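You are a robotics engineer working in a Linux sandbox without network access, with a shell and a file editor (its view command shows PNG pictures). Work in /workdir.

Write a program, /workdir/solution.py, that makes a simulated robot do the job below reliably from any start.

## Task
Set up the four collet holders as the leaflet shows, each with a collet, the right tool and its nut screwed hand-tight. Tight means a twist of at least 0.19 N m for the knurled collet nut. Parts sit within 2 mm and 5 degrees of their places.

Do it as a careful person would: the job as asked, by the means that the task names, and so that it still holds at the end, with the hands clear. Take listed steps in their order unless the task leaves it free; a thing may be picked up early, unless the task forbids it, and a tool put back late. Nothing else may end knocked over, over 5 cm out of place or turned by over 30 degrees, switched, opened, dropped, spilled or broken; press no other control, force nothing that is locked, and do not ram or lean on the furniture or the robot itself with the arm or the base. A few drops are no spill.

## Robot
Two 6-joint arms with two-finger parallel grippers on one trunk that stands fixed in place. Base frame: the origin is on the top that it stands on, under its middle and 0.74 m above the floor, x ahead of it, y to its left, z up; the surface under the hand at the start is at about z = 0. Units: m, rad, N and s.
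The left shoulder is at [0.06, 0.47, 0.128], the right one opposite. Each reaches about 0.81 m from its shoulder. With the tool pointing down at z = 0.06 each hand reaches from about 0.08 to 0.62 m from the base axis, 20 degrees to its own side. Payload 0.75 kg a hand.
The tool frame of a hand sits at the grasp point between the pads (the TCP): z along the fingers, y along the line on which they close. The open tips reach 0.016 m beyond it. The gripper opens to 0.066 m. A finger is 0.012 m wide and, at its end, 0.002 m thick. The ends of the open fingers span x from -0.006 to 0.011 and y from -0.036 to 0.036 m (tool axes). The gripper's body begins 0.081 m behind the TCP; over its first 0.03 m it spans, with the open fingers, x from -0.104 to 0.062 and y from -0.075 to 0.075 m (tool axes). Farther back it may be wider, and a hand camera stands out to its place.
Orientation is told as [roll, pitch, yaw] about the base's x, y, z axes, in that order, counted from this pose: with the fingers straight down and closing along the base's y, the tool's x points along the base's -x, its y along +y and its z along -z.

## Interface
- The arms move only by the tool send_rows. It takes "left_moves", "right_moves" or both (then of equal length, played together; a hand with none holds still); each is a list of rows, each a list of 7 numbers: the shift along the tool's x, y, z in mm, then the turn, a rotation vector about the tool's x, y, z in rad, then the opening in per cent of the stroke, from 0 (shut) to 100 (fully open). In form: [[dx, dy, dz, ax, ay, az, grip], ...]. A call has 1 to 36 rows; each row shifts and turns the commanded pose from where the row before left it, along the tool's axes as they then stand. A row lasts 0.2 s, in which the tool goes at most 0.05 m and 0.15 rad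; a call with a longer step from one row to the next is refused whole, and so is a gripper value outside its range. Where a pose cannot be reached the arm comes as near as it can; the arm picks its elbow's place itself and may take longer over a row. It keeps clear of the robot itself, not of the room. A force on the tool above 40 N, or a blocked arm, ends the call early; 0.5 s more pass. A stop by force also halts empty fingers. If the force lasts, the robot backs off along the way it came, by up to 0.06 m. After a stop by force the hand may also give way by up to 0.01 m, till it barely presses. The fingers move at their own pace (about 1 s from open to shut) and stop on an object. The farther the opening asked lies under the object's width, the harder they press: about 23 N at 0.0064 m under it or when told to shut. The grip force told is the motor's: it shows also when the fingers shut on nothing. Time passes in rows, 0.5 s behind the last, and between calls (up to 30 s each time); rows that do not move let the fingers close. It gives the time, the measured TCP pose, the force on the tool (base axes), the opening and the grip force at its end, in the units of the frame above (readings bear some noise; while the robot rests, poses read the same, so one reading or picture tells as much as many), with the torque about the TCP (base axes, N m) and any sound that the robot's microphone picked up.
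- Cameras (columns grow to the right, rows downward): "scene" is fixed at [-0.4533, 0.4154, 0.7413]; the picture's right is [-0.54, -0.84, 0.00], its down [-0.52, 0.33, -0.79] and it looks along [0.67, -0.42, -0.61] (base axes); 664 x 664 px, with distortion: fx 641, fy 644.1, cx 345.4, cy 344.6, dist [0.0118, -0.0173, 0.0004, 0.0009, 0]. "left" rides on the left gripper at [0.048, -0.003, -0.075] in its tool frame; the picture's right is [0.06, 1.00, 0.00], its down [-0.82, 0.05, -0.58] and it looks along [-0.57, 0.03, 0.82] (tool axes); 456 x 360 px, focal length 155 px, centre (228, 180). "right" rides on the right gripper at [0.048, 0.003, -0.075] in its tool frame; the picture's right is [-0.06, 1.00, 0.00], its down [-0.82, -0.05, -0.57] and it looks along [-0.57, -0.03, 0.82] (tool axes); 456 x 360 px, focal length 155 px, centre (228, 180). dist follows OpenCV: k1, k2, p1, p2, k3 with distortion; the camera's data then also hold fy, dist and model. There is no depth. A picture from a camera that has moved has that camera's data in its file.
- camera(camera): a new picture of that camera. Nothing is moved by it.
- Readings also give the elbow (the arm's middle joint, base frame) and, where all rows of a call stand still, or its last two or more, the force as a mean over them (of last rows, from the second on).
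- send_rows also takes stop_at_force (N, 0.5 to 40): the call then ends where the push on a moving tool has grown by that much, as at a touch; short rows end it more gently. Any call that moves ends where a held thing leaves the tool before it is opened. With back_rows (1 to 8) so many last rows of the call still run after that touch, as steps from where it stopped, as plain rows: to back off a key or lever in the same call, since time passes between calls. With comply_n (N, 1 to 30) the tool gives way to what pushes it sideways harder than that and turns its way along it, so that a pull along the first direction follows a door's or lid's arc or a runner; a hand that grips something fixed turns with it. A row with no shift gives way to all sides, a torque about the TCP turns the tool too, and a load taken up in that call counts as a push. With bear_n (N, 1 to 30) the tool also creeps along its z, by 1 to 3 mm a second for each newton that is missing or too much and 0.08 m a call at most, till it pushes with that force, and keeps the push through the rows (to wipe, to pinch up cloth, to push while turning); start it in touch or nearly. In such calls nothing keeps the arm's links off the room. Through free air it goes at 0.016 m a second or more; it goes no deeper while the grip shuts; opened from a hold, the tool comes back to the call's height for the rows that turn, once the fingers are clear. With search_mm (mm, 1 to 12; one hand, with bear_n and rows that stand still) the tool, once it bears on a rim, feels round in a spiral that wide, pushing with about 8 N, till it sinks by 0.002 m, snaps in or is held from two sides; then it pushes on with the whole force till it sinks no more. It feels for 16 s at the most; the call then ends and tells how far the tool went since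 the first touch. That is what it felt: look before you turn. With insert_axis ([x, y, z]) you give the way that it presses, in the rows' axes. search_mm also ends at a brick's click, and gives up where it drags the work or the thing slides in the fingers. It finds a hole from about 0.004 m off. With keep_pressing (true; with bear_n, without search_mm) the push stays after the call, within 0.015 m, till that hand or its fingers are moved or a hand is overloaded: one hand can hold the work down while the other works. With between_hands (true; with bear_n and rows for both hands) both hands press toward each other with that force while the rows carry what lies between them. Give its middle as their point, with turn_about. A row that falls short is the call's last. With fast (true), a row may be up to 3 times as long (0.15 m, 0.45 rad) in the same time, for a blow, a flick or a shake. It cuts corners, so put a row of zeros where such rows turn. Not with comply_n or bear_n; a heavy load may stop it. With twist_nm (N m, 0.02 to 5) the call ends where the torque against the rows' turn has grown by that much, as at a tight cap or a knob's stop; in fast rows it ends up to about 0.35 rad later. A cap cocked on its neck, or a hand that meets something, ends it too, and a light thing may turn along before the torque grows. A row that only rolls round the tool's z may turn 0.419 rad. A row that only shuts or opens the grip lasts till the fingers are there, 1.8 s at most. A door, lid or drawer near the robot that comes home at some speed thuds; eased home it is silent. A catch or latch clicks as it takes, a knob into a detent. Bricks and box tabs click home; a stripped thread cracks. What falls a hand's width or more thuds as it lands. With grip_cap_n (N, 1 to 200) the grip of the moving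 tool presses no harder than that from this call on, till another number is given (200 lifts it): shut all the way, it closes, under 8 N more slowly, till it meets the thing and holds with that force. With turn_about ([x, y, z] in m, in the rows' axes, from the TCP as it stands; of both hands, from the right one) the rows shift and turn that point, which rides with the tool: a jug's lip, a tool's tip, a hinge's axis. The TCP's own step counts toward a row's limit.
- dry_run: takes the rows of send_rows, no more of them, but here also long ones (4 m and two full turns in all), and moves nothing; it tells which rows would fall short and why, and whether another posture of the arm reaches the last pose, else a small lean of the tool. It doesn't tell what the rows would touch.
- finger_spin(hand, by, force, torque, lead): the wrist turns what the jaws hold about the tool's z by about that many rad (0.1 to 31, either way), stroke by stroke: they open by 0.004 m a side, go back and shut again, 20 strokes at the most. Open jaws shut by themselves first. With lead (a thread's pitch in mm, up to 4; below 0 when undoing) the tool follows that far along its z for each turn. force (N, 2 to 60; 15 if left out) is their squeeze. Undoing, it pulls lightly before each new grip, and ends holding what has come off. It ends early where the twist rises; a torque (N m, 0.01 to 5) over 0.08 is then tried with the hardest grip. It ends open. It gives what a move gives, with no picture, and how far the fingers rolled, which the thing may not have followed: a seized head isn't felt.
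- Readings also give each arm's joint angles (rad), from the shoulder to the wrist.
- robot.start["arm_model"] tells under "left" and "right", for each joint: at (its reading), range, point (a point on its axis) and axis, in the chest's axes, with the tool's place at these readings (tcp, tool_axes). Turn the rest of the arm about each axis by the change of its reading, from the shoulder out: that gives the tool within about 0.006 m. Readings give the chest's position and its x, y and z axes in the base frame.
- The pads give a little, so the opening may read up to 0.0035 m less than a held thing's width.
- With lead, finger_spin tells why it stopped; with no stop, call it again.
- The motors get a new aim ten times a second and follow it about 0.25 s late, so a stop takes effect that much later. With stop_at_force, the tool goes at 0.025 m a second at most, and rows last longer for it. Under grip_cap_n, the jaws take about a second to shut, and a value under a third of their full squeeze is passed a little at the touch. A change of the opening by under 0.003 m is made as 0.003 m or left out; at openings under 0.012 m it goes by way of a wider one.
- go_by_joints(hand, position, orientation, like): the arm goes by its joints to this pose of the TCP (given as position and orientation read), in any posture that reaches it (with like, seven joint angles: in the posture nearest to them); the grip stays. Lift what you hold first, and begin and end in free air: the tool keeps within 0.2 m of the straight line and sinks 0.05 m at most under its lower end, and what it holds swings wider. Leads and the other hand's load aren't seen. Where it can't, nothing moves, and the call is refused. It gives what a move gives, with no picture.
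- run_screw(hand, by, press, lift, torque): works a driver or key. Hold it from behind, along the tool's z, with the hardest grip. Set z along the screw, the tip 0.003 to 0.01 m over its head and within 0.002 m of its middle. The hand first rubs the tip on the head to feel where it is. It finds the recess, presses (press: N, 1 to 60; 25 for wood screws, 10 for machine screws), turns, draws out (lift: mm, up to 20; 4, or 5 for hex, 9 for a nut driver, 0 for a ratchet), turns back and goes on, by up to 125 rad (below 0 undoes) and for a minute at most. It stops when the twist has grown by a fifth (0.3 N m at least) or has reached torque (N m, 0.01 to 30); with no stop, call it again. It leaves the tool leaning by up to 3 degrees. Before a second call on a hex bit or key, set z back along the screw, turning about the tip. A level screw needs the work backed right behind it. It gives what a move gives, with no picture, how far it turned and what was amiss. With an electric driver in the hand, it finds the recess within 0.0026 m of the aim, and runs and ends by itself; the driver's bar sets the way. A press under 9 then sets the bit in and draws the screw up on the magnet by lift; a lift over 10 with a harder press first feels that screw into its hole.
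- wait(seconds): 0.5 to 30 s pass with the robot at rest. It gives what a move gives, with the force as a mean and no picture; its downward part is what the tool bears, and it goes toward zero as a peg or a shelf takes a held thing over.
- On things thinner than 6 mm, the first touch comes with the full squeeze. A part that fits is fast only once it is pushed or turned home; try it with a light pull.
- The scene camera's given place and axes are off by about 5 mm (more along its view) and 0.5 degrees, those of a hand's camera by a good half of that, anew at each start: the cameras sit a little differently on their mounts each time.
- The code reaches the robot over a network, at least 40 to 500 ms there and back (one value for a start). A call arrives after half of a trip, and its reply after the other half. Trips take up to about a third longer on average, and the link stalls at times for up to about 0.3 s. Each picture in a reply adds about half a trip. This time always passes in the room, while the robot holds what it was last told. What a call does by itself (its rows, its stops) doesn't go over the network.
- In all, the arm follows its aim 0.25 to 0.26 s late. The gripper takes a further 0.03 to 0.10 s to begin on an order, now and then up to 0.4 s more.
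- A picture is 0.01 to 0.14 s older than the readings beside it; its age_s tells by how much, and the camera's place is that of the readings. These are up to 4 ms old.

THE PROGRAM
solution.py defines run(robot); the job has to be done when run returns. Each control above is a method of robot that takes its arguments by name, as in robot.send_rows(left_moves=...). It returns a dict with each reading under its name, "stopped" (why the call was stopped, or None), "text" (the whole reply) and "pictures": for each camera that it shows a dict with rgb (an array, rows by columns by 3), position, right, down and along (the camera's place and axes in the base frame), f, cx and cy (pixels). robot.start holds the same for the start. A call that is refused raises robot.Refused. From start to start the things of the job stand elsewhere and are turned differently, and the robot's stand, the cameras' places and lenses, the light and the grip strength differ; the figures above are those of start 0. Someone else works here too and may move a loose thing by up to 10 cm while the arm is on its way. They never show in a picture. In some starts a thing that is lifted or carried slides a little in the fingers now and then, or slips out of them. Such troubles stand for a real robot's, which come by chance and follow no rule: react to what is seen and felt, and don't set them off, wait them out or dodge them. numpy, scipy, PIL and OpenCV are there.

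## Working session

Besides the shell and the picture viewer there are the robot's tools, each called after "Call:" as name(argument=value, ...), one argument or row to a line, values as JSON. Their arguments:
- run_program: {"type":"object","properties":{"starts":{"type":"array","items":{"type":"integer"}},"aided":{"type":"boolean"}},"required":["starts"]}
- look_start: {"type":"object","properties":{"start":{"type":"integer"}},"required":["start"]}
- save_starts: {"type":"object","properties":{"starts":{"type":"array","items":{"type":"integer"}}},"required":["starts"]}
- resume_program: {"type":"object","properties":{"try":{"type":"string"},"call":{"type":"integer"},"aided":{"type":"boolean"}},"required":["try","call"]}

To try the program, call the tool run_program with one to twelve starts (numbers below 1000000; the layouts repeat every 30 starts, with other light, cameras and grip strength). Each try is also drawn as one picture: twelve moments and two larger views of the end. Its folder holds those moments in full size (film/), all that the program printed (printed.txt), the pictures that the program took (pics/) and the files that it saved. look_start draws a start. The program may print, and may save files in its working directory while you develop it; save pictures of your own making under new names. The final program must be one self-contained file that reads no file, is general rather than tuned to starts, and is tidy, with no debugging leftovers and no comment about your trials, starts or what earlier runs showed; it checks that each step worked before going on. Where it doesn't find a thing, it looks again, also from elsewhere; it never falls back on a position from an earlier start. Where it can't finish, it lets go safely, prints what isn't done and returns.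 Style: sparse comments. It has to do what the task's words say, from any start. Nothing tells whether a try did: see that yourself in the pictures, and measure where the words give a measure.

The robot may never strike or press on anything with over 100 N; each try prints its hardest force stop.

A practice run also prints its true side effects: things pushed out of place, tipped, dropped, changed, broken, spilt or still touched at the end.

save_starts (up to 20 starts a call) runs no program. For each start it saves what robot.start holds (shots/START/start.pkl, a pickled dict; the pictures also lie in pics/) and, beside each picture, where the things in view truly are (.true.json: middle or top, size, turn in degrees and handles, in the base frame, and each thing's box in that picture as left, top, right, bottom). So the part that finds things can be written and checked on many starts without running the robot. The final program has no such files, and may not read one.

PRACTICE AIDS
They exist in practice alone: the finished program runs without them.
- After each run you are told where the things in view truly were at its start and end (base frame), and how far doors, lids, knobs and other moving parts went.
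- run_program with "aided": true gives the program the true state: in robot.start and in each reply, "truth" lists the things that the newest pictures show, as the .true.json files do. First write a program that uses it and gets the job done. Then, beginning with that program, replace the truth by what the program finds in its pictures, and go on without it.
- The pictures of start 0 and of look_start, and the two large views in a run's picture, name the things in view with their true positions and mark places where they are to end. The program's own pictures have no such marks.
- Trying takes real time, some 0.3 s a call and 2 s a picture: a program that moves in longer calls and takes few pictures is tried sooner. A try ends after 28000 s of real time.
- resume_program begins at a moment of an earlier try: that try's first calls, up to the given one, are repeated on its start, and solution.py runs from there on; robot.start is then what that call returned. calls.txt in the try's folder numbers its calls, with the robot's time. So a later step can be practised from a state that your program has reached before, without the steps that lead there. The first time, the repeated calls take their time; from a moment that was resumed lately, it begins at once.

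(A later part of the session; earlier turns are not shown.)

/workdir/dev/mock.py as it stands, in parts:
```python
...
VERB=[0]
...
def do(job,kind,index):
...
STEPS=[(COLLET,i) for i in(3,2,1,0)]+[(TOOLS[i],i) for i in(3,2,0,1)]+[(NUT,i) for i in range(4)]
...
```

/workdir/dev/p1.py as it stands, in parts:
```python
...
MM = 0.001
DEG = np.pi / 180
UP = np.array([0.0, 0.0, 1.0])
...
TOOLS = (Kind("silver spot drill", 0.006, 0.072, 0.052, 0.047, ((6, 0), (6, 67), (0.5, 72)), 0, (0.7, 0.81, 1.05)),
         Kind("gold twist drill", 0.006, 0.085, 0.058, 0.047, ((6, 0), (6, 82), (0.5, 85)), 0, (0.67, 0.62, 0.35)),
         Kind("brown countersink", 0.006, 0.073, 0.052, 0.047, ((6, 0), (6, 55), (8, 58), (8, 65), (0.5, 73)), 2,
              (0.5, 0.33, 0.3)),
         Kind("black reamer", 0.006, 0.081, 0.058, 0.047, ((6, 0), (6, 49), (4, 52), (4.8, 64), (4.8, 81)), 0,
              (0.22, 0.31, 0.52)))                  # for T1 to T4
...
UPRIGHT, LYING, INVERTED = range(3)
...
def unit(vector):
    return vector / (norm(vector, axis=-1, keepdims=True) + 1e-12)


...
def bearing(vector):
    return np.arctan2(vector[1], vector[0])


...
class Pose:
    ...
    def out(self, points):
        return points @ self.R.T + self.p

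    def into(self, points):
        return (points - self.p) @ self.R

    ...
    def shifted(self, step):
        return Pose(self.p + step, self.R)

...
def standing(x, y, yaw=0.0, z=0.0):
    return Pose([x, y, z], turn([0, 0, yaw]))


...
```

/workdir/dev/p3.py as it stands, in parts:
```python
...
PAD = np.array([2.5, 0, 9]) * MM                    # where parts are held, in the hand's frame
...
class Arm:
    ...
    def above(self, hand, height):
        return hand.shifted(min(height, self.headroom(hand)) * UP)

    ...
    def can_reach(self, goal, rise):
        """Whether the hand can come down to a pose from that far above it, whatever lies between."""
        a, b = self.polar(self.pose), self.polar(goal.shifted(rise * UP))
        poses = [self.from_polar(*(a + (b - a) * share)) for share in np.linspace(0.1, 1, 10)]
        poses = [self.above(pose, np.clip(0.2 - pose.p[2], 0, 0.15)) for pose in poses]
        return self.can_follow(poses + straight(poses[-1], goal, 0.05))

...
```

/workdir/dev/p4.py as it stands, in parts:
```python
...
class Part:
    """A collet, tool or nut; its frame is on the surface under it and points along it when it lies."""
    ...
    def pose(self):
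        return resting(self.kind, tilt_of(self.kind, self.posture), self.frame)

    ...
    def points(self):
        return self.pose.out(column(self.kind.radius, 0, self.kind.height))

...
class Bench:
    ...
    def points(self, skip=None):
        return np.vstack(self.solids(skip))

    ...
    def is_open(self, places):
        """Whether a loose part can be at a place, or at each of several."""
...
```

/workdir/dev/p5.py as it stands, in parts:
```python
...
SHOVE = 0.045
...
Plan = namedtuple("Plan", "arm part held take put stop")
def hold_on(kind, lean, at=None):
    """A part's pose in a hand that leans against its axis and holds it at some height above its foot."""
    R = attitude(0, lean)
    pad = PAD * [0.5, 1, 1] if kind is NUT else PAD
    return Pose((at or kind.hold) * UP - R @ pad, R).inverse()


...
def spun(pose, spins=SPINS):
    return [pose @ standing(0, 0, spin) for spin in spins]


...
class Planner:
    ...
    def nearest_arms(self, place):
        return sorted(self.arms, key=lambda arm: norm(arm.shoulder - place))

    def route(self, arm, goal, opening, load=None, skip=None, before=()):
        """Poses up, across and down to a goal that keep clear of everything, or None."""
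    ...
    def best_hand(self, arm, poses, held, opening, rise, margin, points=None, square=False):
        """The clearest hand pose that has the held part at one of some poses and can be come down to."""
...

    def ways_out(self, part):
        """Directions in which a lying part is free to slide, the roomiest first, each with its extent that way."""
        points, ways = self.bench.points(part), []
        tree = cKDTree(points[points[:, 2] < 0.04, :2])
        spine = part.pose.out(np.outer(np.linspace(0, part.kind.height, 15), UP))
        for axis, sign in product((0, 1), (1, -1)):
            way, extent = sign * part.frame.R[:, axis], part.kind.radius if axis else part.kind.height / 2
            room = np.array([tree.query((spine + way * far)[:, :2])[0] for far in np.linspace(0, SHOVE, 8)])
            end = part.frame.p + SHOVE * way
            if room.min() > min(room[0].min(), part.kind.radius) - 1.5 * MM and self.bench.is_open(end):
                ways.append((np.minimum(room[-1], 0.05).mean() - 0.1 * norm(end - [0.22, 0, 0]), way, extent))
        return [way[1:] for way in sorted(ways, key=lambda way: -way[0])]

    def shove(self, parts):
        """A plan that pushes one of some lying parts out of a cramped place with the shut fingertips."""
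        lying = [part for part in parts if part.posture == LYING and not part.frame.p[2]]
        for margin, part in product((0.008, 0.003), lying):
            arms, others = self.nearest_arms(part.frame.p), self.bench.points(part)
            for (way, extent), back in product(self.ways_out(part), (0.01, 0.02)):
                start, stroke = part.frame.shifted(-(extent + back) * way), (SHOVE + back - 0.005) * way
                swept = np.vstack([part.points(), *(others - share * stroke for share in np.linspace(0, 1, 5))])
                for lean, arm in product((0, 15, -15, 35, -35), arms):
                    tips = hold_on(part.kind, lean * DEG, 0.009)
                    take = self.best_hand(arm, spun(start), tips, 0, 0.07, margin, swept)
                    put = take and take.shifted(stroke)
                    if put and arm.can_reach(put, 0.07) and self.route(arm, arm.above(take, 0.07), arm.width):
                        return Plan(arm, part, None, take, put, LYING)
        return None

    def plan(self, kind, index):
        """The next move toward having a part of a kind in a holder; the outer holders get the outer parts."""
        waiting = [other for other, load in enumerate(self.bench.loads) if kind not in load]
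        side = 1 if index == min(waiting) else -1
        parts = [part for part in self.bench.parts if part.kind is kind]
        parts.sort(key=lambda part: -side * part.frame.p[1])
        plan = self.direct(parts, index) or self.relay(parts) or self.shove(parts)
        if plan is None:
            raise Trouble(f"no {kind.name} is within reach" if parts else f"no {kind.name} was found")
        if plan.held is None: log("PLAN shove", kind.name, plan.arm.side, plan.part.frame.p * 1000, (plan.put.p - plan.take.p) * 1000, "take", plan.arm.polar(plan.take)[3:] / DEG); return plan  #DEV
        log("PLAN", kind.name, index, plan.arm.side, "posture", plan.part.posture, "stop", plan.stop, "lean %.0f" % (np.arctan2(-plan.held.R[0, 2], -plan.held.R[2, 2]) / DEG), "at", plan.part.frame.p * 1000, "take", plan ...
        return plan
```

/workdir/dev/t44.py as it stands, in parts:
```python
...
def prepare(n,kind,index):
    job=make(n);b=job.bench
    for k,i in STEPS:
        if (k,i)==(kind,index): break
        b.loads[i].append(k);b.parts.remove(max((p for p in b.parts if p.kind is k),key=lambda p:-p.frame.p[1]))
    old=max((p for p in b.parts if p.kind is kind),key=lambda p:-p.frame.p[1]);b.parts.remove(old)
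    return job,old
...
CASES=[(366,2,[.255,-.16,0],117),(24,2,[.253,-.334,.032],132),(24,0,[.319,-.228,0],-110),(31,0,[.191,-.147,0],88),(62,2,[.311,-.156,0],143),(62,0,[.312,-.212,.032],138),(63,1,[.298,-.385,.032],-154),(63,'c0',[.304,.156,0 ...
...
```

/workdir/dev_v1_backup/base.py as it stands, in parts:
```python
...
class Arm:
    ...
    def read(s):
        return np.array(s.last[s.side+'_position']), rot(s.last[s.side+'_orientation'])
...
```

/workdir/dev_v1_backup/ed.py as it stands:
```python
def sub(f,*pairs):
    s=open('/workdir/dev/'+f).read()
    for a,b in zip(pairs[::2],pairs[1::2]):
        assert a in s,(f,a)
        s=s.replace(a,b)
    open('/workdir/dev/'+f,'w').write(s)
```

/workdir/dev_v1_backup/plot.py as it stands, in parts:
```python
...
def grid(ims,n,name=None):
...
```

```bash
cd /workdir; cat dev/mock.py; echo ------; cat dev/t44.py; echo -----; cat dev/x10.py; echo ----; cat dev/dbg.py; echo ---; cat dev/build.py; echo; cat dev/t42.py dev/t43.py; cat dev/ld.py dev/pv.py dev/ed.py
```

```text
import sys,pickle,time;sys.path.insert(0,'/workdir/dev')
import builtins
VERB=[0]
builtins.log=lambda *a:print(*a) if VERB[0] else None
builtins.say=builtins.trace=builtins.keep=lambda *a,**k:None
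from p7 import *
from lay import truth
np.set_printoptions(suppress=True,precision=0,linewidth=220)
NAMES={'collet':COLLET,'knurled collet nut':NUT,**{k.name.split(' ',1)[1]:k for k in TOOLS}}
class Robot:
    class Refused(Exception):pass
    def __init__(s,n): s.start=pickle.load(open(f'/workdir/shots/{n}/start.pkl','rb'));s.n=0
    def dry_run(s,**k): s.n+=1;return "every row is in reach"
def play(self,commands):
    self.rows([a for a,_ in commands])
    self.aim,self.slack=commands[-1];self.q=self.aim-self.slack
Arm.play=play;Arm.look=lambda s:None
def make(n):
    r=Robot(n);job=Job(r);b=job.bench;T=truth(n);job.robot=r
    b.calibration.x[:3]=RACKS[n%30]
    for t in T:
        c=np.array(t['centre'])
        if t['name']=='leaflet':
            f=standing(*c[:2],(t['yaw']%180-90)*DEG);b.leaflet=f@standing(-.0965,0)
        elif 'block' in t['name']: b.blocks[TOOL_BLOCK if 'tool' in t['name'] else COLLET_BLOCK]=standing(*c[:2],t['yaw']*DEG)
        elif t['name'] in NAMES:
            b.parts.append(Part(NAMES[t['name']],standing(*c[:2],z=t['foot_top_z'][0])) if t['tilt']<10 else Part(COLLET,standing(*c[:2],-.09),LYING))
    return job
def do(job,kind,index):
    b,P=job.bench,job.planner;out=''
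    for _ in range(8):
        p=P.plan(kind,index);arm=p.arm;arm.opening=opening_for(kind)
        if p.held is None:
            P.travel(arm,arm.above(p.take,.07));arm.move(p.take);arm.move(p.put);arm.rise(.07);d=unit(p.put.p-p.take.p)
            p.part.frame=p.part.frame.shifted(SHOVE*d);out+='S%s>'%('x' if abs(d@p.part.frame.R[:,0])>.7 else 'y');continue
        g=[1000*hand_gap(h,opening_for(kind),b.points(p.part)) for h in(p.take,p.put)]
        P.travel(arm,arm.above(p.take,headway(p.part,p.take)+.035),p.part);arm.move(p.take);b.parts.remove(p.part)
        arm.part,arm.gripped,arm.opening,arm.width=p.part,p.held,0,2*kind.radius;arm.rise(.045)
        out+='%s%.0f%s'%(arm.side[0],np.arctan2(-p.held.R[0,2],-p.held.R[2,2])/DEG,'' if min(g)>12 else '(%.0f,%.0f)'%tuple(g))
        P.travel(arm,arm.above(p.put,.06 if p.stop is not None else b.rim(index)+(.041 if kind in FLUTED else .026)-kind.seat));arm.move(p.put);arm.part=None;arm.opening=opening_for(kind);arm.rise(.02)
        if p.stop is None: b.loads[index].append(kind);return out
        pose=p.put@p.held;b.parts.append(Part(kind,standing(*pose.out(kind.height/2*UP)[:2],bearing(pose.R[:,2])),p.stop));b.parts[-1].laid_out=True;out+='>'
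    raise Trouble('loop '+out)
STEPS=[(COLLET,i) for i in(3,2,1,0)]+[(TOOLS[i],i) for i in(3,2,0,1)]+[(NUT,i) for i in range(4)]
RACKS=pickle.load(open('/workdir/dev/racks.pkl','rb'))
if __name__=='__main__':
  for n in eval(sys.argv[1]):
    job=make(n);t0=time.time();o=[]
    for kind,i in STEPS:
        try: o.append(do(job,kind,i))
        except Trouble as t: o.append('!'+str(t));job.arms[0].part=job.arms[1].part=None
    print(n,' '.join(o),'%.0fs %d'%(time.time()-t0,job.robot.n),flush=True)
------
from mock import *
def prepare(n,kind,index):
    job=make(n);b=job.bench
    for k,i in STEPS:
        if (k,i)==(kind,index): break
        b.loads[i].append(k);b.parts.remove(max((p for p in b.parts if p.kind is k),key=lambda p:-p.frame.p[1]))
    old=max((p for p in b.parts if p.kind is kind),key=lambda p:-p.frame.p[1]);b.parts.remove(old)
    return job,old
def attempt(job,kind,index,tag):
    t0=time.time()
    try: o=do(job,kind,index)
    except Trouble as t: o='!'+str(t)
    print(tag,kind.name[:6],o,'%.0fs %d'%(time.time()-t0,job.robot.n),flush=True);return o
CASES=[(366,2,[.255,-.16,0],117),(24,2,[.253,-.334,.032],132),(24,0,[.319,-.228,0],-110),(31,0,[.191,-.147,0],88),(62,2,[.311,-.156,0],143),(62,0,[.312,-.212,.032],138),(63,1,[.298,-.385,.032],-154),(63,'c0',[.304,.156,0],-176),(64,3,[.113,-.151,0],22),(64,1,[.144,-.212,.032],-100),(70,2,[.366,-.328,0],54),(70,0,[.331,-.396,.032],23),(86,'c0',[.331,.268,.02],-119),(62,'c1',[.37,.391,.02],132)]
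if __name__=='__main__':
  if sys.argv[1]=='cases':
    for n,i,p,yaw in CASES:
        kind,index=(COLLET,int(i[1])) if isinstance(i,str) else (TOOLS[i],i)
        job,_=prepare(n%30,kind,index)
        if kind is COLLET: job.bench.parts=[q for q in job.bench.parts if q.kind is not COLLET]
        job.bench.parts.append(Part(kind,standing(*p[:2],yaw*DEG,p[2]),LYING));attempt(job,kind,index,n)
  else:
    for n in eval(sys.argv[1]):
        rng=np.random.default_rng(n);kind,index=STEPS[rng.choice([3,4,5,6,7,11])]
        job,old=prepare(n%30,kind,index);b=job.bench;pts=b.points();tree=cKDTree(pts[pts[:,2]<.04,:2])
        while 1:
            part=Part(kind,standing(*(old.frame.p[:2]+rng.normal(0,.06,2)),rng.uniform(0,6.3)),LYING)
            d=tree.query(part.pose.out(np.outer(np.linspace(0,kind.height,15),UP))[:,:2])[0].min()
            if kind.radius<d<kind.radius+.012 and b.is_open(part.frame.p): break
        b.parts.append(part);attempt(job,kind,index,'%d %s'%(n,np.round(part.frame.p[:2]*1000)))
-----
def experiment(robot):
    rng = np.random.default_rng(int(abs(robot.start['right_position'][0]*1e5 + robot.start['left_position'][1]*1e4)))
    todo = {('collet', int(rng.integers(4))), ('tool', int(rng.integers(4))), ('tool', int(rng.integers(4))), ('nut', int(rng.integers(4)))}
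    log('DROPS', todo)
    job = Job(robot)
    insert = job.insert
    def dropping(arm, hand, index, mouth, end):
        kind = arm.part.kind; key = ('tool' if kind in TOOLS else kind.name, index)
        if key in todo:
            todo.remove(key)
            goal = arm.above(hand_for(hand, arm.held, Pose(level(job.bench.holder(index), job.bench.rim(index)), np.eye(3))), .04)
            job.planner.make_way(arm)
            poses = job.planner.route(arm, goal, arm.width, (kind, arm.held))
            if poses:
                cm = arm.commands(arm.joints_along(poses))[:34]; k = int(rng.integers(0, min(len(cm) - 1, 9)))
                cm = cm[:k + 3]; rows = arm.rows([a for a, _ in cm])
                for r in rows[k:]: r[6] = 100*opening_for(kind)/STROKE
                log('DROP', kind.name, index, k, len(poses), poses[k].p*1000); print('DROP', kind.name, index)
                arm.send(rows, *cm[-1]); arm.grip(0)
        return insert(arm, hand, index, mouth, end)
    job.insert = dropping
    try:
        job.work()
    except Trouble as trouble:
        print(f"Stopped: {trouble}")
    job.finish()
----
RUN = globals().get('run')
import pickle, json, time as _time
np.set_printoptions(suppress=True, precision=2, linewidth=220)
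LOGF = open('log.txt', 'w')
PICS = []; MOVES = []
CTX = {}
def log(*a):
    print(*a, file=LOGF); LOGF.flush()
def draw(pic, outs, f=2):
    im = cv2.resize(np.clip(pic.colour*[200,160,115],0,255)[...,::-1].astype(np.uint8)*1, None, fx=f, fy=f, interpolation=cv2.INTER_CUBIC)
    for o, fr in outs:
        uv, n = pic.trace(o, fr)
        for (a, b), k in zip(uv, o[:, 6]):
            if k > 0 and abs(a) < 2000 and abs(b) < 2000:
                cv2.circle(im, (int(((a+.5)*f-.5)*16), int(((b+.5)*f-.5)*16)), 12, (0, 0, 255), -1, cv2.LINE_AA, 4)
    return im
def trace(tag, pic, fit):
    log('  fit', tag, 'pic', CTX.get('n'), 'score %.2f seen %d' % (fit.score, fit.seen), 'x', fit.x*1000, 'sd', fit.spread()*1000)
    pic.__dict__.setdefault('outs', []).append(fit.model(fit.x))
    cv2.imwrite('f%03d.jpg' % CTX.get('n', 0), draw(pic, pic.outs)[:480], [cv2.IMWRITE_JPEG_QUALITY, 88])
class Spy:
    def __init__(s, robot):
        s.r = robot; s.start = robot.start; s.Refused = robot.Refused; s.truth = robot.start.get('truth'); s.n = 0; CTX['robot'] = s
    def __getattr__(s, name):
        def call(**kw):
            r = getattr(s.r, name)(**kw); s.n += 1
            if r.get('truth'): s.truth = r['truth']
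            if name == 'camera': CTX['n'] = s.n; s.data = r['pictures'][kw['camera']]
            elif name != 'dry_run':
                side = kw.get('hand') or ('left' if 'left_moves' in kw else 'right')
                opts = {k: v for k, v in kw.items() if 'moves' not in k}
                log('  #%d' % s.n, name, side[0], len(kw.get(side+'_moves', [])), opts or '', 't', r['time_s'], 'p', np.array(r[side+'_position'])*1000, 'F', r[side+'_ft_force'], 'w', r[side+'_gripper_width'], r[side+'_grasp_force'], r['stopped'] or '', 'tw', r[side+'_wrist_torque'][2], {k: v for k, v in r.items() if not k.startswith(('left', 'right', 'chest', 'text', 'pictures', 'truth', 'time_s', 'stopped'))} or '')
            return r
        return call
def truths(name):
    return [t for t in CTX['robot'].truth if name in t['name'] and (name == t['name'] or 'block' not in t['name'])]
def keep(arm, pic, tag='', **kw):
    PICS.append(dict(tag=tag, n=CTX['n'], side=arm.side, rgb=CTX['robot'].data['rgb'], f=pic.f, cx=pic.centre[0]+.5, cy=pic.centre[1]+.5, width=pic.width, pose=(pic.pose.p, pic.pose.R), mount=(arm.mount.p, arm.mount.R), rack=arm.calibration.x[:3].copy(), truth=CTX['robot'].truth, held=arm.part and (arm.part.kind.name, arm.held.p, arm.held.R), **kw))
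def dump(): pickle.dump(PICS, open('pics.pkl', 'wb')); pickle.dump(MOVES, open('moves.pkl', 'wb'))
def say(tag, job, what):
    if not CTX['robot'].truth: return
    kind, pose = (what.part.kind, what.pose @ what.held) if isinstance(what, Arm) else (what.kind, what.pose)
    name = {'collet': 'collet', 'nut': 'knurled collet nut'}.get(kind.name, kind.name.split(' ', 1)[-1])
    T = truths(name); x = getattr(job, 'bench', job).calibration.x; mid = pose.out(kind.height/2*UP)
    off = level([.1855 + .05*round((x[0]-.1855)/.05) - x[0], .05*round(x[1]/.05) - x[1]])
    if not T: return log('TRUTH', tag, name, 'not shown')
    t = min(T, key=lambda t: norm(np.array(t['centre']) - mid))
    log('TRUTH', tag, name, 'centre-mine', (np.array(t['centre']) - off - mid)*1000, 'tilt', t['tilt'], 'mine %.0f' % (np.arccos(pose.R[2, 2].clip(-1, 1))/DEG), 'at', t['centre'])
def run(robot):
    robot = Spy(robot); t0 = _time.process_time()
    try:
        (globals().get('experiment') or RUN)(robot)
    except Exception:
        import traceback; log(traceback.format_exc()); print(traceback.format_exc().splitlines()[-1])
    finally:
        log('END cpu %.0f' % (_time.process_time() - t0)); dump()
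---
import sys,re
# usage: build.py final | build.py dev [extra files]
mode=sys.argv[1]
import glob
parts=sorted(glob.glob('/workdir/dev/p[0-9].py'))
if len(sys.argv)>2: parts=[f'/workdir/dev/p{k}.py' for k in sys.argv[2]]
s=''
for p in parts:
    for l in open(p):
        if '#DEV' in l and (mode=='final' or l.startswith('from p')): continue
        s+=l
if mode!='final':
    s+='\n\n'+open('/workdir/dev/dbg.py').read()
    for f in sys.argv[3:]: s+='\n\n'+open('/workdir/dev/'+f).read()
s=re.sub(r'\n{4,}','\n\n\n',s)
open('/workdir/solution.py','w').write(s)
compile(s,'solution.py','exec');print(len(s.splitlines()),'lines')

from ld import *
CASES=[(491,'spot',[0.409,-0.257,0.036]),(366,'counter',[0.255,-0.16,0.007]),(24,'counter',[0.253,-0.334,0.039]),(24,'spot',[0.314,-0.23,0.027]),(31,'spot',[0.191,-0.147,0.006]),(62,'counter',[0.311,-0.156,0.007]),(62,'spot',[0.312,-0.212,0.038]),(63,'twist',[0.298,-0.385,0.038]),(63,'collet',[0.304,0.156,0.011]),(64,'reamer',[0.113,-0.151,0.006]),(64,'twist',[0.144,-0.212,0.038]),(70,'counter',[0.366,-0.328,0.007]),(70,'spot',[0.331,-0.396,0.038]),(86,'collet',[0.331,0.268,0.029]),(62,'collet',[0.37,0.391,0.029])]
def offset(d):
    x=d['rack'];return level([.1855+.05*round((x[0]-.1855)/.05)-x[0],.05*round(x[1]/.05)-x[1]])
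def views(s,name,c):
    c=np.array(c)
    def keep(d):
        return any(name in t['name'] and norm(np.array(t['centre'])-c)<.004 for t in d['truth'] or [])
    return [p for p in each('/workdir/runs/026_start%d'%s,keep)]
if __name__=='__main__':
    ims=[];store={}
    for s,name,c in CASES:
        P=views(s,name,c)
        sc=[p.steepness((np.array(c)-offset(p.d))[None])**2/norm(p.pose.p-c) for p in P]
        order=np.argsort(sc)[::-1]
        store[s,name]=(c,[P[i].d for i in order[:14] if sc[i]>0])
        p=P[order[0]];cc=np.array(c)-offset(p.d);dist=norm(p.pose.p-cc);r=int(155*.075/dist)
        im=cv2.resize(crop(p,p.project(cc),r,3),(290,290));cv2.putText(im,'%d %s #%d %.0f'%(s,name,p.d['n'],dist*1000),(2,14),0,.5,(0,255,0));ims.append(im)
        print(s,name,len(P),[ (t['tilt'],t.get('turn')) for t in p.d['truth'] if name in t['name'] and norm(np.array(t['centre'])-c)<.004])
    pickle.dump(store,open('fallen.pkl','wb'))
    grid(ims,5,'/workdir/v/a.png')
from ld import *
from t42 import offset
import p4; p4.trace=lambda *a:None
from p4 import *
S=pickle.load(open('fallen.pkl','rb'))
KN={'spot':TOOLS[0],'twist':TOOLS[1],'counter':TOOLS[2],'reamer':TOOLS[3],'collet':COLLET}
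def mk(d):
    pic=Picture(d,d['width']);pic.pose=Pose(*d['pose']);pic.mount=Pose(*d['mount']);pic.mask_fingers(pic.mount);pic.d=d;return pic
def block_of(d,name):
    t=[t for t in d['truth'] if t['name']==name]
    if not t: return None
    t=t[0];key=[k for k in t if 'yaw' in k or 'turn' in k][0]
    return standing(*(np.array(t['centre'])-offset(d))[:2],t[key]*DEG)
def guess(pic,kind,block,height,var):
    radii, heights = np.transpose(kind.profile) * MM;gap=MM
    warm = kind in TOOLS and kind.colour[0] > kind.colour[2]
    shown = 1.0 if kind is NUT else 0.75
    def templates(x, y):
        beyond = np.maximum(abs(y) - shown * np.interp(x + kind.height / 2, heights, radii), abs(x) - kind.height / 2)
        inside = np.clip(0.5 - beyond / gap, 0, 1)
        around = (1 - inside) * (beyond < 0.008)
        return [inside / inside.sum() - around / around.sum()]
    view=copy(pic);view.free=pic.free.copy();view.cover(view.pose.into(block.out(box(BLOCK_HALF-2*MM,BLOCK_HALF-2*MM,0))+height*UP))
    top=view.free<pic.free
    tint=np.clip((-pic.cold if warm else pic.cold) / 0.06 - 1.5, -1, 1)
    nb=np.clip((0.47-pic.cold)/0.04,-1,1)
    f={0:np.minimum(tint,nb),1:np.where(top,nb,np.minimum(tint,nb)),2:np.where(top,nb,0),3:np.where(top,nb,np.minimum(np.minimum(tint,nb),0))}[var]
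    points = lattice(level(block.p, height+1.3 * kind.radius), .09, gap)
    layer = mosaic([pic], lambda v:f, points)
    return best_match(points, [layer], templates, kind.height / 2 + kind.radius + 0.008, np.arange(0, 2 * np.pi, 100 * gap))
if __name__=='__main__':
  print(S[24,'counter'][1][0]['truth'][0])
  for key in [(24,'counter'),(62,'spot'),(63,'twist'),(64,'twist'),(70,'spot'),(86,'collet'),(62,'collet')]:
    c,D=S[key];kind=KN[key[1]];h=COLLET_BLOCK if kind is COLLET else TOOL_BLOCK;n=0
    for d in D:
        b=block_of(d,'collet block' if kind is COLLET else 'tool block')
        if b is None or d['width']<.05: continue
        pic=mk(d);cc=np.array(c)-offset(d)
        if pic.steepness(cc+column(.03,0,.001))<.7: continue
        fb=fit_block(pic,h,b,5*MM);sh=(fb.p-b.p) if fb else 0;b=fb or b
        out=[guess(pic,kind,b,h,v) for v in range(4)]
        print(key,d['n'],'%.0f'%(1000*norm(pic.pose.p-cc)),fb is not None,' | '.join('%.2f e%2.0f %4.0f'%(s,1000*norm((f.p-cc-sh)[:2]),bearing(f.R[:,0])/DEG) for s,f in out));n+=1
        if n==3: break
import sys,pickle,glob,time; sys.path.insert(0,'/workdir/dev')
from p3 import *
from t1 import show
from plot import grid
def load(run):
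    out=[]
    for d in pickle.load(open(run+'/pics.pkl','rb')):
        pic=Picture(d,d['width']);pic.pose=Pose(*d['pose']);pic.mount=Pose(*d['mount']);pic.mask_fingers(pic.mount);pic.d=d;out.append(pic)
    return out
def crop(pic,c,r=45,f=4,gamma=.8):
    im=np.clip(pic.d['rgb'][...,::-1],0,255);im=(255*(im/255)**gamma).astype(np.uint8)
    return cv2.warpAffine(im,np.float32([[f,0,(r-c[0])*f],[0,f,(r-c[1])*f]]),(2*r*f,2*r*f),flags=cv2.INTER_CUBIC)
def each(run,keep=lambda d:True):
    for d in pickle.load(open(run+'/pics.pkl','rb')):
        if keep(d):
            pic=Picture(d,d['width']);pic.pose=Pose(*d['pose']);pic.mount=Pose(*d['mount']);pic.mask_fingers(pic.mount);pic.d=d;yield pic
import sys;sys.path.insert(0,'/workdir/dev')
import cv2,glob,os,numpy as np
from plot import grid
# pv.py run:n,n ... program's own pictures; env B=x0,y0,x1,y1,f,cols
x0,y0,x1,y1,f,cols=eval(os.environ.get('B','78,0,378,230,1.3,3'));ims=[]
for a in sys.argv[1:]:
    run,ns=a.split(':')
    for n in ns.split(','):
        im=cv2.imread(glob.glob(f'/workdir/runs/{run}/pics/{int(n):03d}_*.png')[0]);im=(255*(im/255)**.75).astype(np.uint8)
        im=cv2.resize(im[y0:y1,x0:x1],None,fx=f,fy=f,interpolation=cv2.INTER_CUBIC).copy();cv2.putText(im,run[9:]+':'+n,(2,14),0,.5,(0,255,0));ims.append(im)
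grid(ims,cols,'/workdir/v/a.png')
def sub(f,*pairs):
    s=open('/workdir/dev/'+f).read()
    for a,b in zip(pairs[::2],pairs[1::2]):
        assert a in s,(f,a)
        s=s.replace(a,b)
    open('/workdir/dev/'+f,'w').write(s)
```

```bash
cd /workdir/dev; python3 - <<'E'
from ed import sub
sub('t44.py',"""        b.loads[i].append(k);b.parts.remove(max((p for p in b.parts if p.kind is k),key=lambda p:-p.frame.p[1]))
    old=max((p for p in b.parts if p.kind is kind),key=lambda p:-p.frame.p[1]);b.parts.remove(old)
""","""        b.loads[i].append(k);L=[p for p in b.parts if p.kind is k]
        if len(L)>(k is kind): b.parts.remove(max(L,key=lambda p:-p.frame.p[1]))
    L=[p for p in b.parts if p.kind is kind] or [Part(kind,standing(.3,-.3))]
    old=max(L,key=lambda p:-p.frame.p[1]);b.parts=[p for p in b.parts if p is not old]
""")
E
cat > t45.py <<'E'
from t44 import *
import cv2
def plot(b,part,name):
    im=np.full((500,500,3),255,np.uint8);c=part.frame.p
    def px(p): return (int(250-(p[1]-c[1])*2000),int(250-(p[0]-c[0])*2000))
    for p in b.points(part):
        if p[2]<.1: cv2.circle(im,px(p),1,(200,int(p[2]*2000),0),-1)
    for p in part.points(): cv2.circle(im,px(p),1,(0,0,255),-1)
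    cv2.putText(im,name,(2,14),0,.5,(0,0,0));return im
ims=[]
for n,i,p,yaw in [CASES[k] for k in (2,3,4)]:
    kind,index=(TOOLS[i],i)
    job,_=prepare(n%30,kind,index);part=Part(kind,standing(*p[:2],yaw*DEG,p[2]),LYING);job.bench.parts.append(part)
    print(n,[(np.round(w*10),e) for w,e in job.planner.ways_out(part)])
    ims.append(plot(job.bench,part,str(n)))
from plot import grid
grid(ims,3,'/workdir/v/a.png')
E
OMP_NUM_THREADS=1 timeout 300 python3 t45.py
```

```text
24 [(array([ 9., -3.,  0.]), 0.006), (array([3., 9., 0.]), 0.036)]
31 [(array([-10.,   0.,   0.]), 0.006), (array([ 0., 10.,  0.]), 0.036)]
62 [(array([ 8., -6., -0.]), 0.0365)]
```

View /workdir/v/a.png

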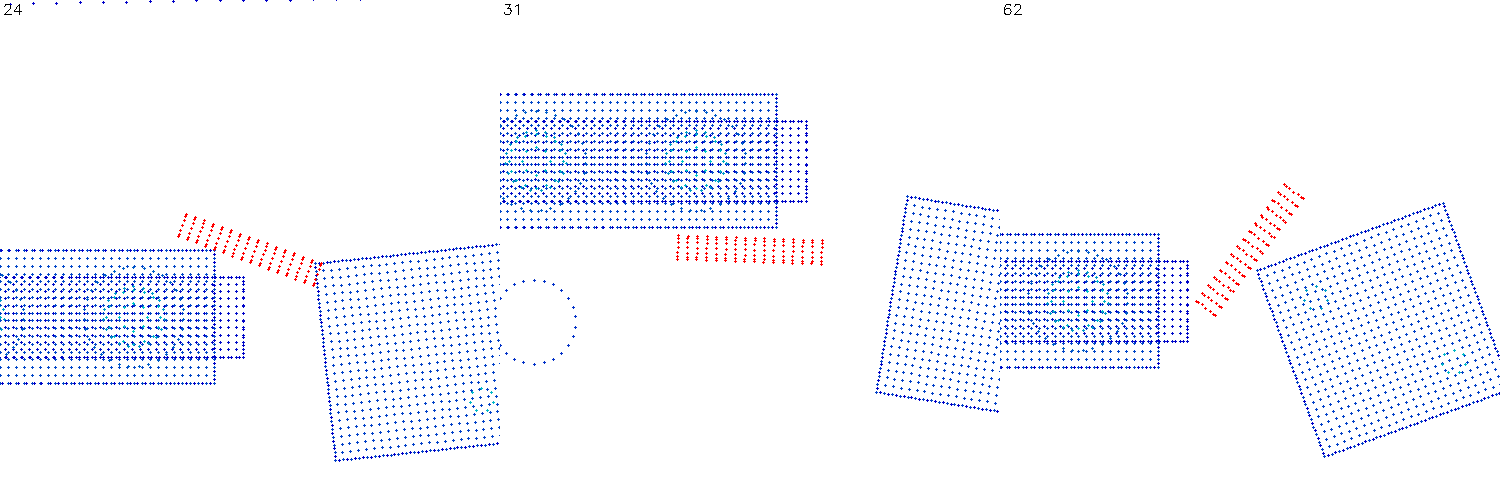

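```bash
cd /workdir/dev; python3 - <<'E'
from ed import sub
s=open('p5.py').read()
a=s.index("    def ways_out");b=s.index("    def plan(self")
new='''    def ways_out(self, part):
        """Where and which way a lying part can be pushed, the roomiest first; pushed near an end, it swings."""
        points, kind, ways = self.bench.points(part), part.kind, []
        tree, shares = cKDTree(points[points[:, 2] < 0.04, :2]), np.linspace(0, 1, 15)
        spine, along, across = part.pose.out(np.outer(shares, kind.height * UP)), *part.frame.R.T[:2]
        pushes = [(spine[0], along, 1), (spine[-1], -along, 1)]
        pushes += [(spine[at] - kind.radius * way, way, swing) for way in (across, -across)
                   for at, swing in ((7, 1), (1, shares[::-1]), (13, shares))]
        for touch, way, swing in pushes:
            step = SHOVE * np.outer(swing, way)
            room = np.array([tree.query((spine + share * step)[:, :2])[0] for share in np.linspace(0, 1, 8)])
            end = (spine + step).mean(0)
            if room.min() > min(room[0].min(), kind.radius) - 3 * MM and self.bench.is_open(end):
                ways.append((np.minimum(room[-1], 0.05).mean() - 0.1 * norm(end - [0.22, 0, 0]), touch, way))
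        return [way[1:] for way in sorted(ways, key=lambda way: -way[0])]

    def shove(self, parts):
        """A plan that pushes one of some lying parts out of a cramped place with the shut fingertips."""
        lying = [part for part in parts if part.posture == LYING and not part.frame.p[2]]
        for margin, part in product((0.008, 0.003), lying):
            arms, others = self.nearest_arms(part.frame.p), self.bench.points(part)
            for (touch, way), back in product(self.ways_out(part), (0.01, 0.02)):
                start, stroke = standing(*(touch - back * way)[:2]), (SHOVE + back - 0.005) * way
                swept = np.vstack([part.points(), *(others - share * stroke for share in np.linspace(0, 1, 5))])
                for lean, arm in product((0, 15, -15, 35, -35), arms):
                    tips = hold_on(part.kind, lean * DEG, 0.009)
                    take = self.best_hand(arm, spun(start), tips, 0, 0.07, margin, swept)
                    put = take and take.shifted(stroke)
                    if put and arm.can_reach(put, 0.07) and self.route(arm, arm.above(take, 0.07), arm.width):
                        return Plan(arm, part, None, take, put, LYING)
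        return None

'''
open('p5.py','w').write(s[:a]+new+s[b:])
sub('mock.py',"""            p.part.frame=p.part.frame.shifted(SHOVE*d);out+='S%s>'%('x' if abs(d@p.part.frame.R[:,0])>.7 else 'y');continue""",
"""            f=p.part.frame;off=f.into(p.take.out(PAD))[0];end=abs(d@f.R[:,0])<.7 and abs(off)>.25*kind.height
            if end:
                far=f.p-np.sign(off)*f.R[:,0]*kind.height/2;ax=unit(f.p+off*f.R[:,0]+SHOVE*d-far)
                p.part.frame=standing(*(far+ax*kind.height/2)[:2],bearing(ax*np.sign(off)))
            else: p.part.frame=f.shifted(SHOVE*d)
            out+='S%s>'%('x' if abs(d@f.R[:,0])>.7 else 'e' if end else 'y');continue""")
E
(OMP_NUM_THREADS=1 timeout 550 python3 t44.py cases > /tmp/c1.txt 2>&1 &) ; OMP_NUM_THREADS=1 timeout 550 python3 t44.py "range(0,30)" 2>&1 | tail -32; cat /tmp/c1.txt
```

```text
0 [214. 137.] nut l-105>l-46>r-0 3s 21
1 [ 262. -238.] brown  r-84>r-46 1s 14
2 [65. 53.] nut l59>l20 3s 18
3 [ 241. -406.] gold t r94>r-46 2s 18
4 [ 118. -160.] gold t Sx>r-86>r-46 11s 20
5 [ 235. -392.] gold t r-86>r-46 2s 17
6 [ 177. -368.] brown  r73>r-46 3s 23
7 [225. 102.] nut !loop l-46>l4>l4>l4>l4>l4>l4>l4> 16s 196
8 [ 240. -358.] gold t r-86>r-46 2s 16
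9 [ 327. -378.] brown  r-84>r-46 2s 15
10 [ 226. -461.] gold t r-86>r-46 1s 15
11 [423. 342.] collet Se>l55>l-0 4s 17
12 [ 392. -334.] silver r-86>r-46 3s 17
13 [281. 171.] nut Sx>l-46>r10 5s 18
14 [365. 241.] collet l66(6,13)>l-0 1s 15
15 [263. -82.] nut r-105(12,10)>r-46>r-0 4s 21
16 [ 526. -260.] silver Sy>r-86>r-46 5s 26
17 [ 126. -210.] gold t r99>r-46 2s 14
18 [324. 155.] nut !no nut is within reach 10s 0
19 [ 277. -343.] silver r-81>r-46 3s 21
20 [286.  99.] nut Sx>Sx>l-105>l-46>l4>r30 20s 59
21 [ 147. -290.] black  r99>r-46 2s 15
22 [ 363. -439.] gold t r-105(26,5)>Sx>r-46 39s 531
23 [482. 316.] collet l66(5,13)>l-0 2s 13
24 [ 319. -396.] brown  r-84>r-46 2s 15
25 [ 342. -254.] silver r75>r-46 2s 29
26 [230.  42.] nut !loop Sx>Sx>Sx>Sx>Sx>Sx>Sx>Sx> 188s 34
27 [146. 238.] collet Sx>l66>l-0 4s 17
28 [ 447. -409.] silver r-81>r-46 2s 16
29 [250. 262.] nut Sx>l-46>r30 7s 21
366 brown  r-79(7,7)>r-46 4s 14
24 brown  r92(0,35)>r-46 3s 15
24 silver !no silver spot drill is within reach 30s 0
31 silver !no silver spot drill is within reach 55s 9
62 brown  Se>r-103>l-46 9s 23
62 silver r-86(0,29)>r-46 2s 17
63 gold t r-86(0,78)>r-46 2s 18
63 collet Sx>Sx>l-42>l-0 5s 21
64 black  Se>r-86>r-46 5s 18
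64 gold t r-86(0,70)>r-46 2s 16
70 brown  !no brown countersink is within reach 20s 0
70 silver r94(0,69)>r-46 2s 17
86 collet l-42(6,33)>l-0 1s 13
62 collet l-42(6,24)>l-0 1s 13
```

```bash
cd /workdir/dev; cat > t45.py <<'E'
from t44 import *
import cv2
def plot(b,part,name):
    im=np.full((400,400,3),255,np.uint8);c=part.frame.p
    def px(p): return (int(200-(p[1]-c[1])*1500),int(200-(p[0]-c[0])*1500))
    for p in b.points(part):
        if p[2]<.1: cv2.circle(im,px(p),1,(200,int(p[2]*2000),0),-1)
    for p in part.points(): cv2.circle(im,px(p),1,(0,0,255),-1)
    cv2.putText(im,name,(2,14),0,.5,(0,0,0));cv2.rectangle(im,(0,0),(399,399),(0,0,0));return im
def rnd(n):
        rng=np.random.default_rng(n);kind,index=STEPS[rng.choice([3,4,5,6,7,11])]
        job,old=prepare(n%30,kind,index);b=job.bench;pts=b.points();tree=cKDTree(pts[pts[:,2]<.04,:2])
        while 1:
            part=Part(kind,standing(*(old.frame.p[:2]+rng.normal(0,.06,2)),rng.uniform(0,6.3)),LYING)
            d=tree.query(part.pose.out(np.outer(np.linspace(0,kind.height,15),UP))[:,:2])[0].min()
            if kind.radius<d<kind.radius+.012 and b.is_open(part.frame.p): break
        b.parts.append(part);return job,part,kind,index
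def case(k):
    n,i,p,yaw=CASES[k];kind,index=(TOOLS[i],i)
    job,_=prepare(n%30,kind,index);part=Part(kind,standing(*p[:2],yaw*DEG,p[2]),LYING);job.bench.parts.append(part);return job,part,kind,index
if __name__=='__main__':
  ims=[]
  for name,(job,part,kind,index) in dict(r7=rnd(7),r18=rnd(18),r26=rnd(26),c31=case(3),c70=case(10)).items():
    print(name,[(np.round((t-part.frame.p)[:2]*1000),np.round(w[:2]*10)) for t,w in job.planner.ways_out(part)])
    ims.append(plot(job.bench,part,name))
  from plot import grid
  grid(ims,3,'/workdir/v/a.png')
  job,part,kind,index=rnd(7);VERB[0]=1
  try: do(job,kind,index)
  except Trouble as t: print(t)
E
OMP_NUM_THREADS=1 timeout 300 python3 t45.py
```

```text
r7 [(array([-0., 12.]), array([  0., -10.])), (array([21.,  1.]), array([-10.,  -0.])), (array([21., 11.]), array([-10.,  -0.])), (array([ 21., -10.]), array([-10.,  -0.])), (array([-21.,  10.]), array([10.,  0.])), (array([-21., -11.]), array([10.,  0.])), (array([-21.,  -1.]), array([10.,  0.]))]
r18 [(array([-23.,   5.]), array([ 8., -6.])), (array([ -7., -10.]), array([6., 8.]))]
r26 [(array([21.,  1.]), array([-10.,  -1.])), (array([21., -9.]), array([-10.,  -1.])), (array([20., 11.]), array([-10.,  -1.])), (array([-1., 12.]), array([  1., -10.])), (array([  1., -12.]), array([-1., 10.]))]
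c31 [(array([ 6., -0.]), array([-10.,   0.])), (array([ 7., 31.]), array([-10.,   0.])), (array([  5., -31.]), array([-10.,   0.])), (array([ -1., -36.]), array([ 0., 10.]))]
c70 [(array([-14., -29.]), array([-8.,  6.])), (array([ 5., -4.]), array([-8.,  6.])), (array([23., 22.]), array([-8.,  6.])), (array([-21., -30.]), array([6., 8.])), (array([14., 29.]), array([ 8., -6.])), (array([-23., -22.]), array([ 8., -6.]))]
PLAN nut 3 left posture 1 stop 0 lean -46 at [225. 102.   0.] take [-23.   0. -44.] put [74.  0. 36.] gaps 13 21
PLAN nut 3 left posture 0 stop 0 lean 4 at [360. 250.   0.] take [ 0.  0. -4.] put [ 0.  0. -4.] gaps 65 87
PLAN nut 3 left posture 0 stop 0 lean 4 at [270. 340.   0.] take [-5.  0. -4.] put [ 0.  0. -4.] gaps 87 65
PLAN nut 3 left posture 0 stop 0 lean 4 at [360. 250.   0.] take [ 5.  0. -4.] put [ 0.  0. -4.] gaps 72 87
PLAN nut 3 left posture 0 stop 0 lean 4 at [270. 340.   0.] take [-5.  0. -4.] put [ 0.  0. -4.] gaps 87 65
PLAN nut 3 left posture 0 stop 0 lean 4 at [360. 250.   0.] take [ 5.  0. -4.] put [ 0.  0. -4.] gaps 72 87
PLAN nut 3 left posture 0 stop 0 lean 4 at [270. 340.   0.] take [-5.  0. -4.] put [ 0.  0. -4.] gaps 87 65
PLAN nut 3 left posture 0 stop 0 lean 4 at [360. 250.   0.] take [ 5.  0. -4.] put [ 0.  0. -4.] gaps 72 87
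loop l-46>l4>l4>l4>l4>l4>l4>l4>
```

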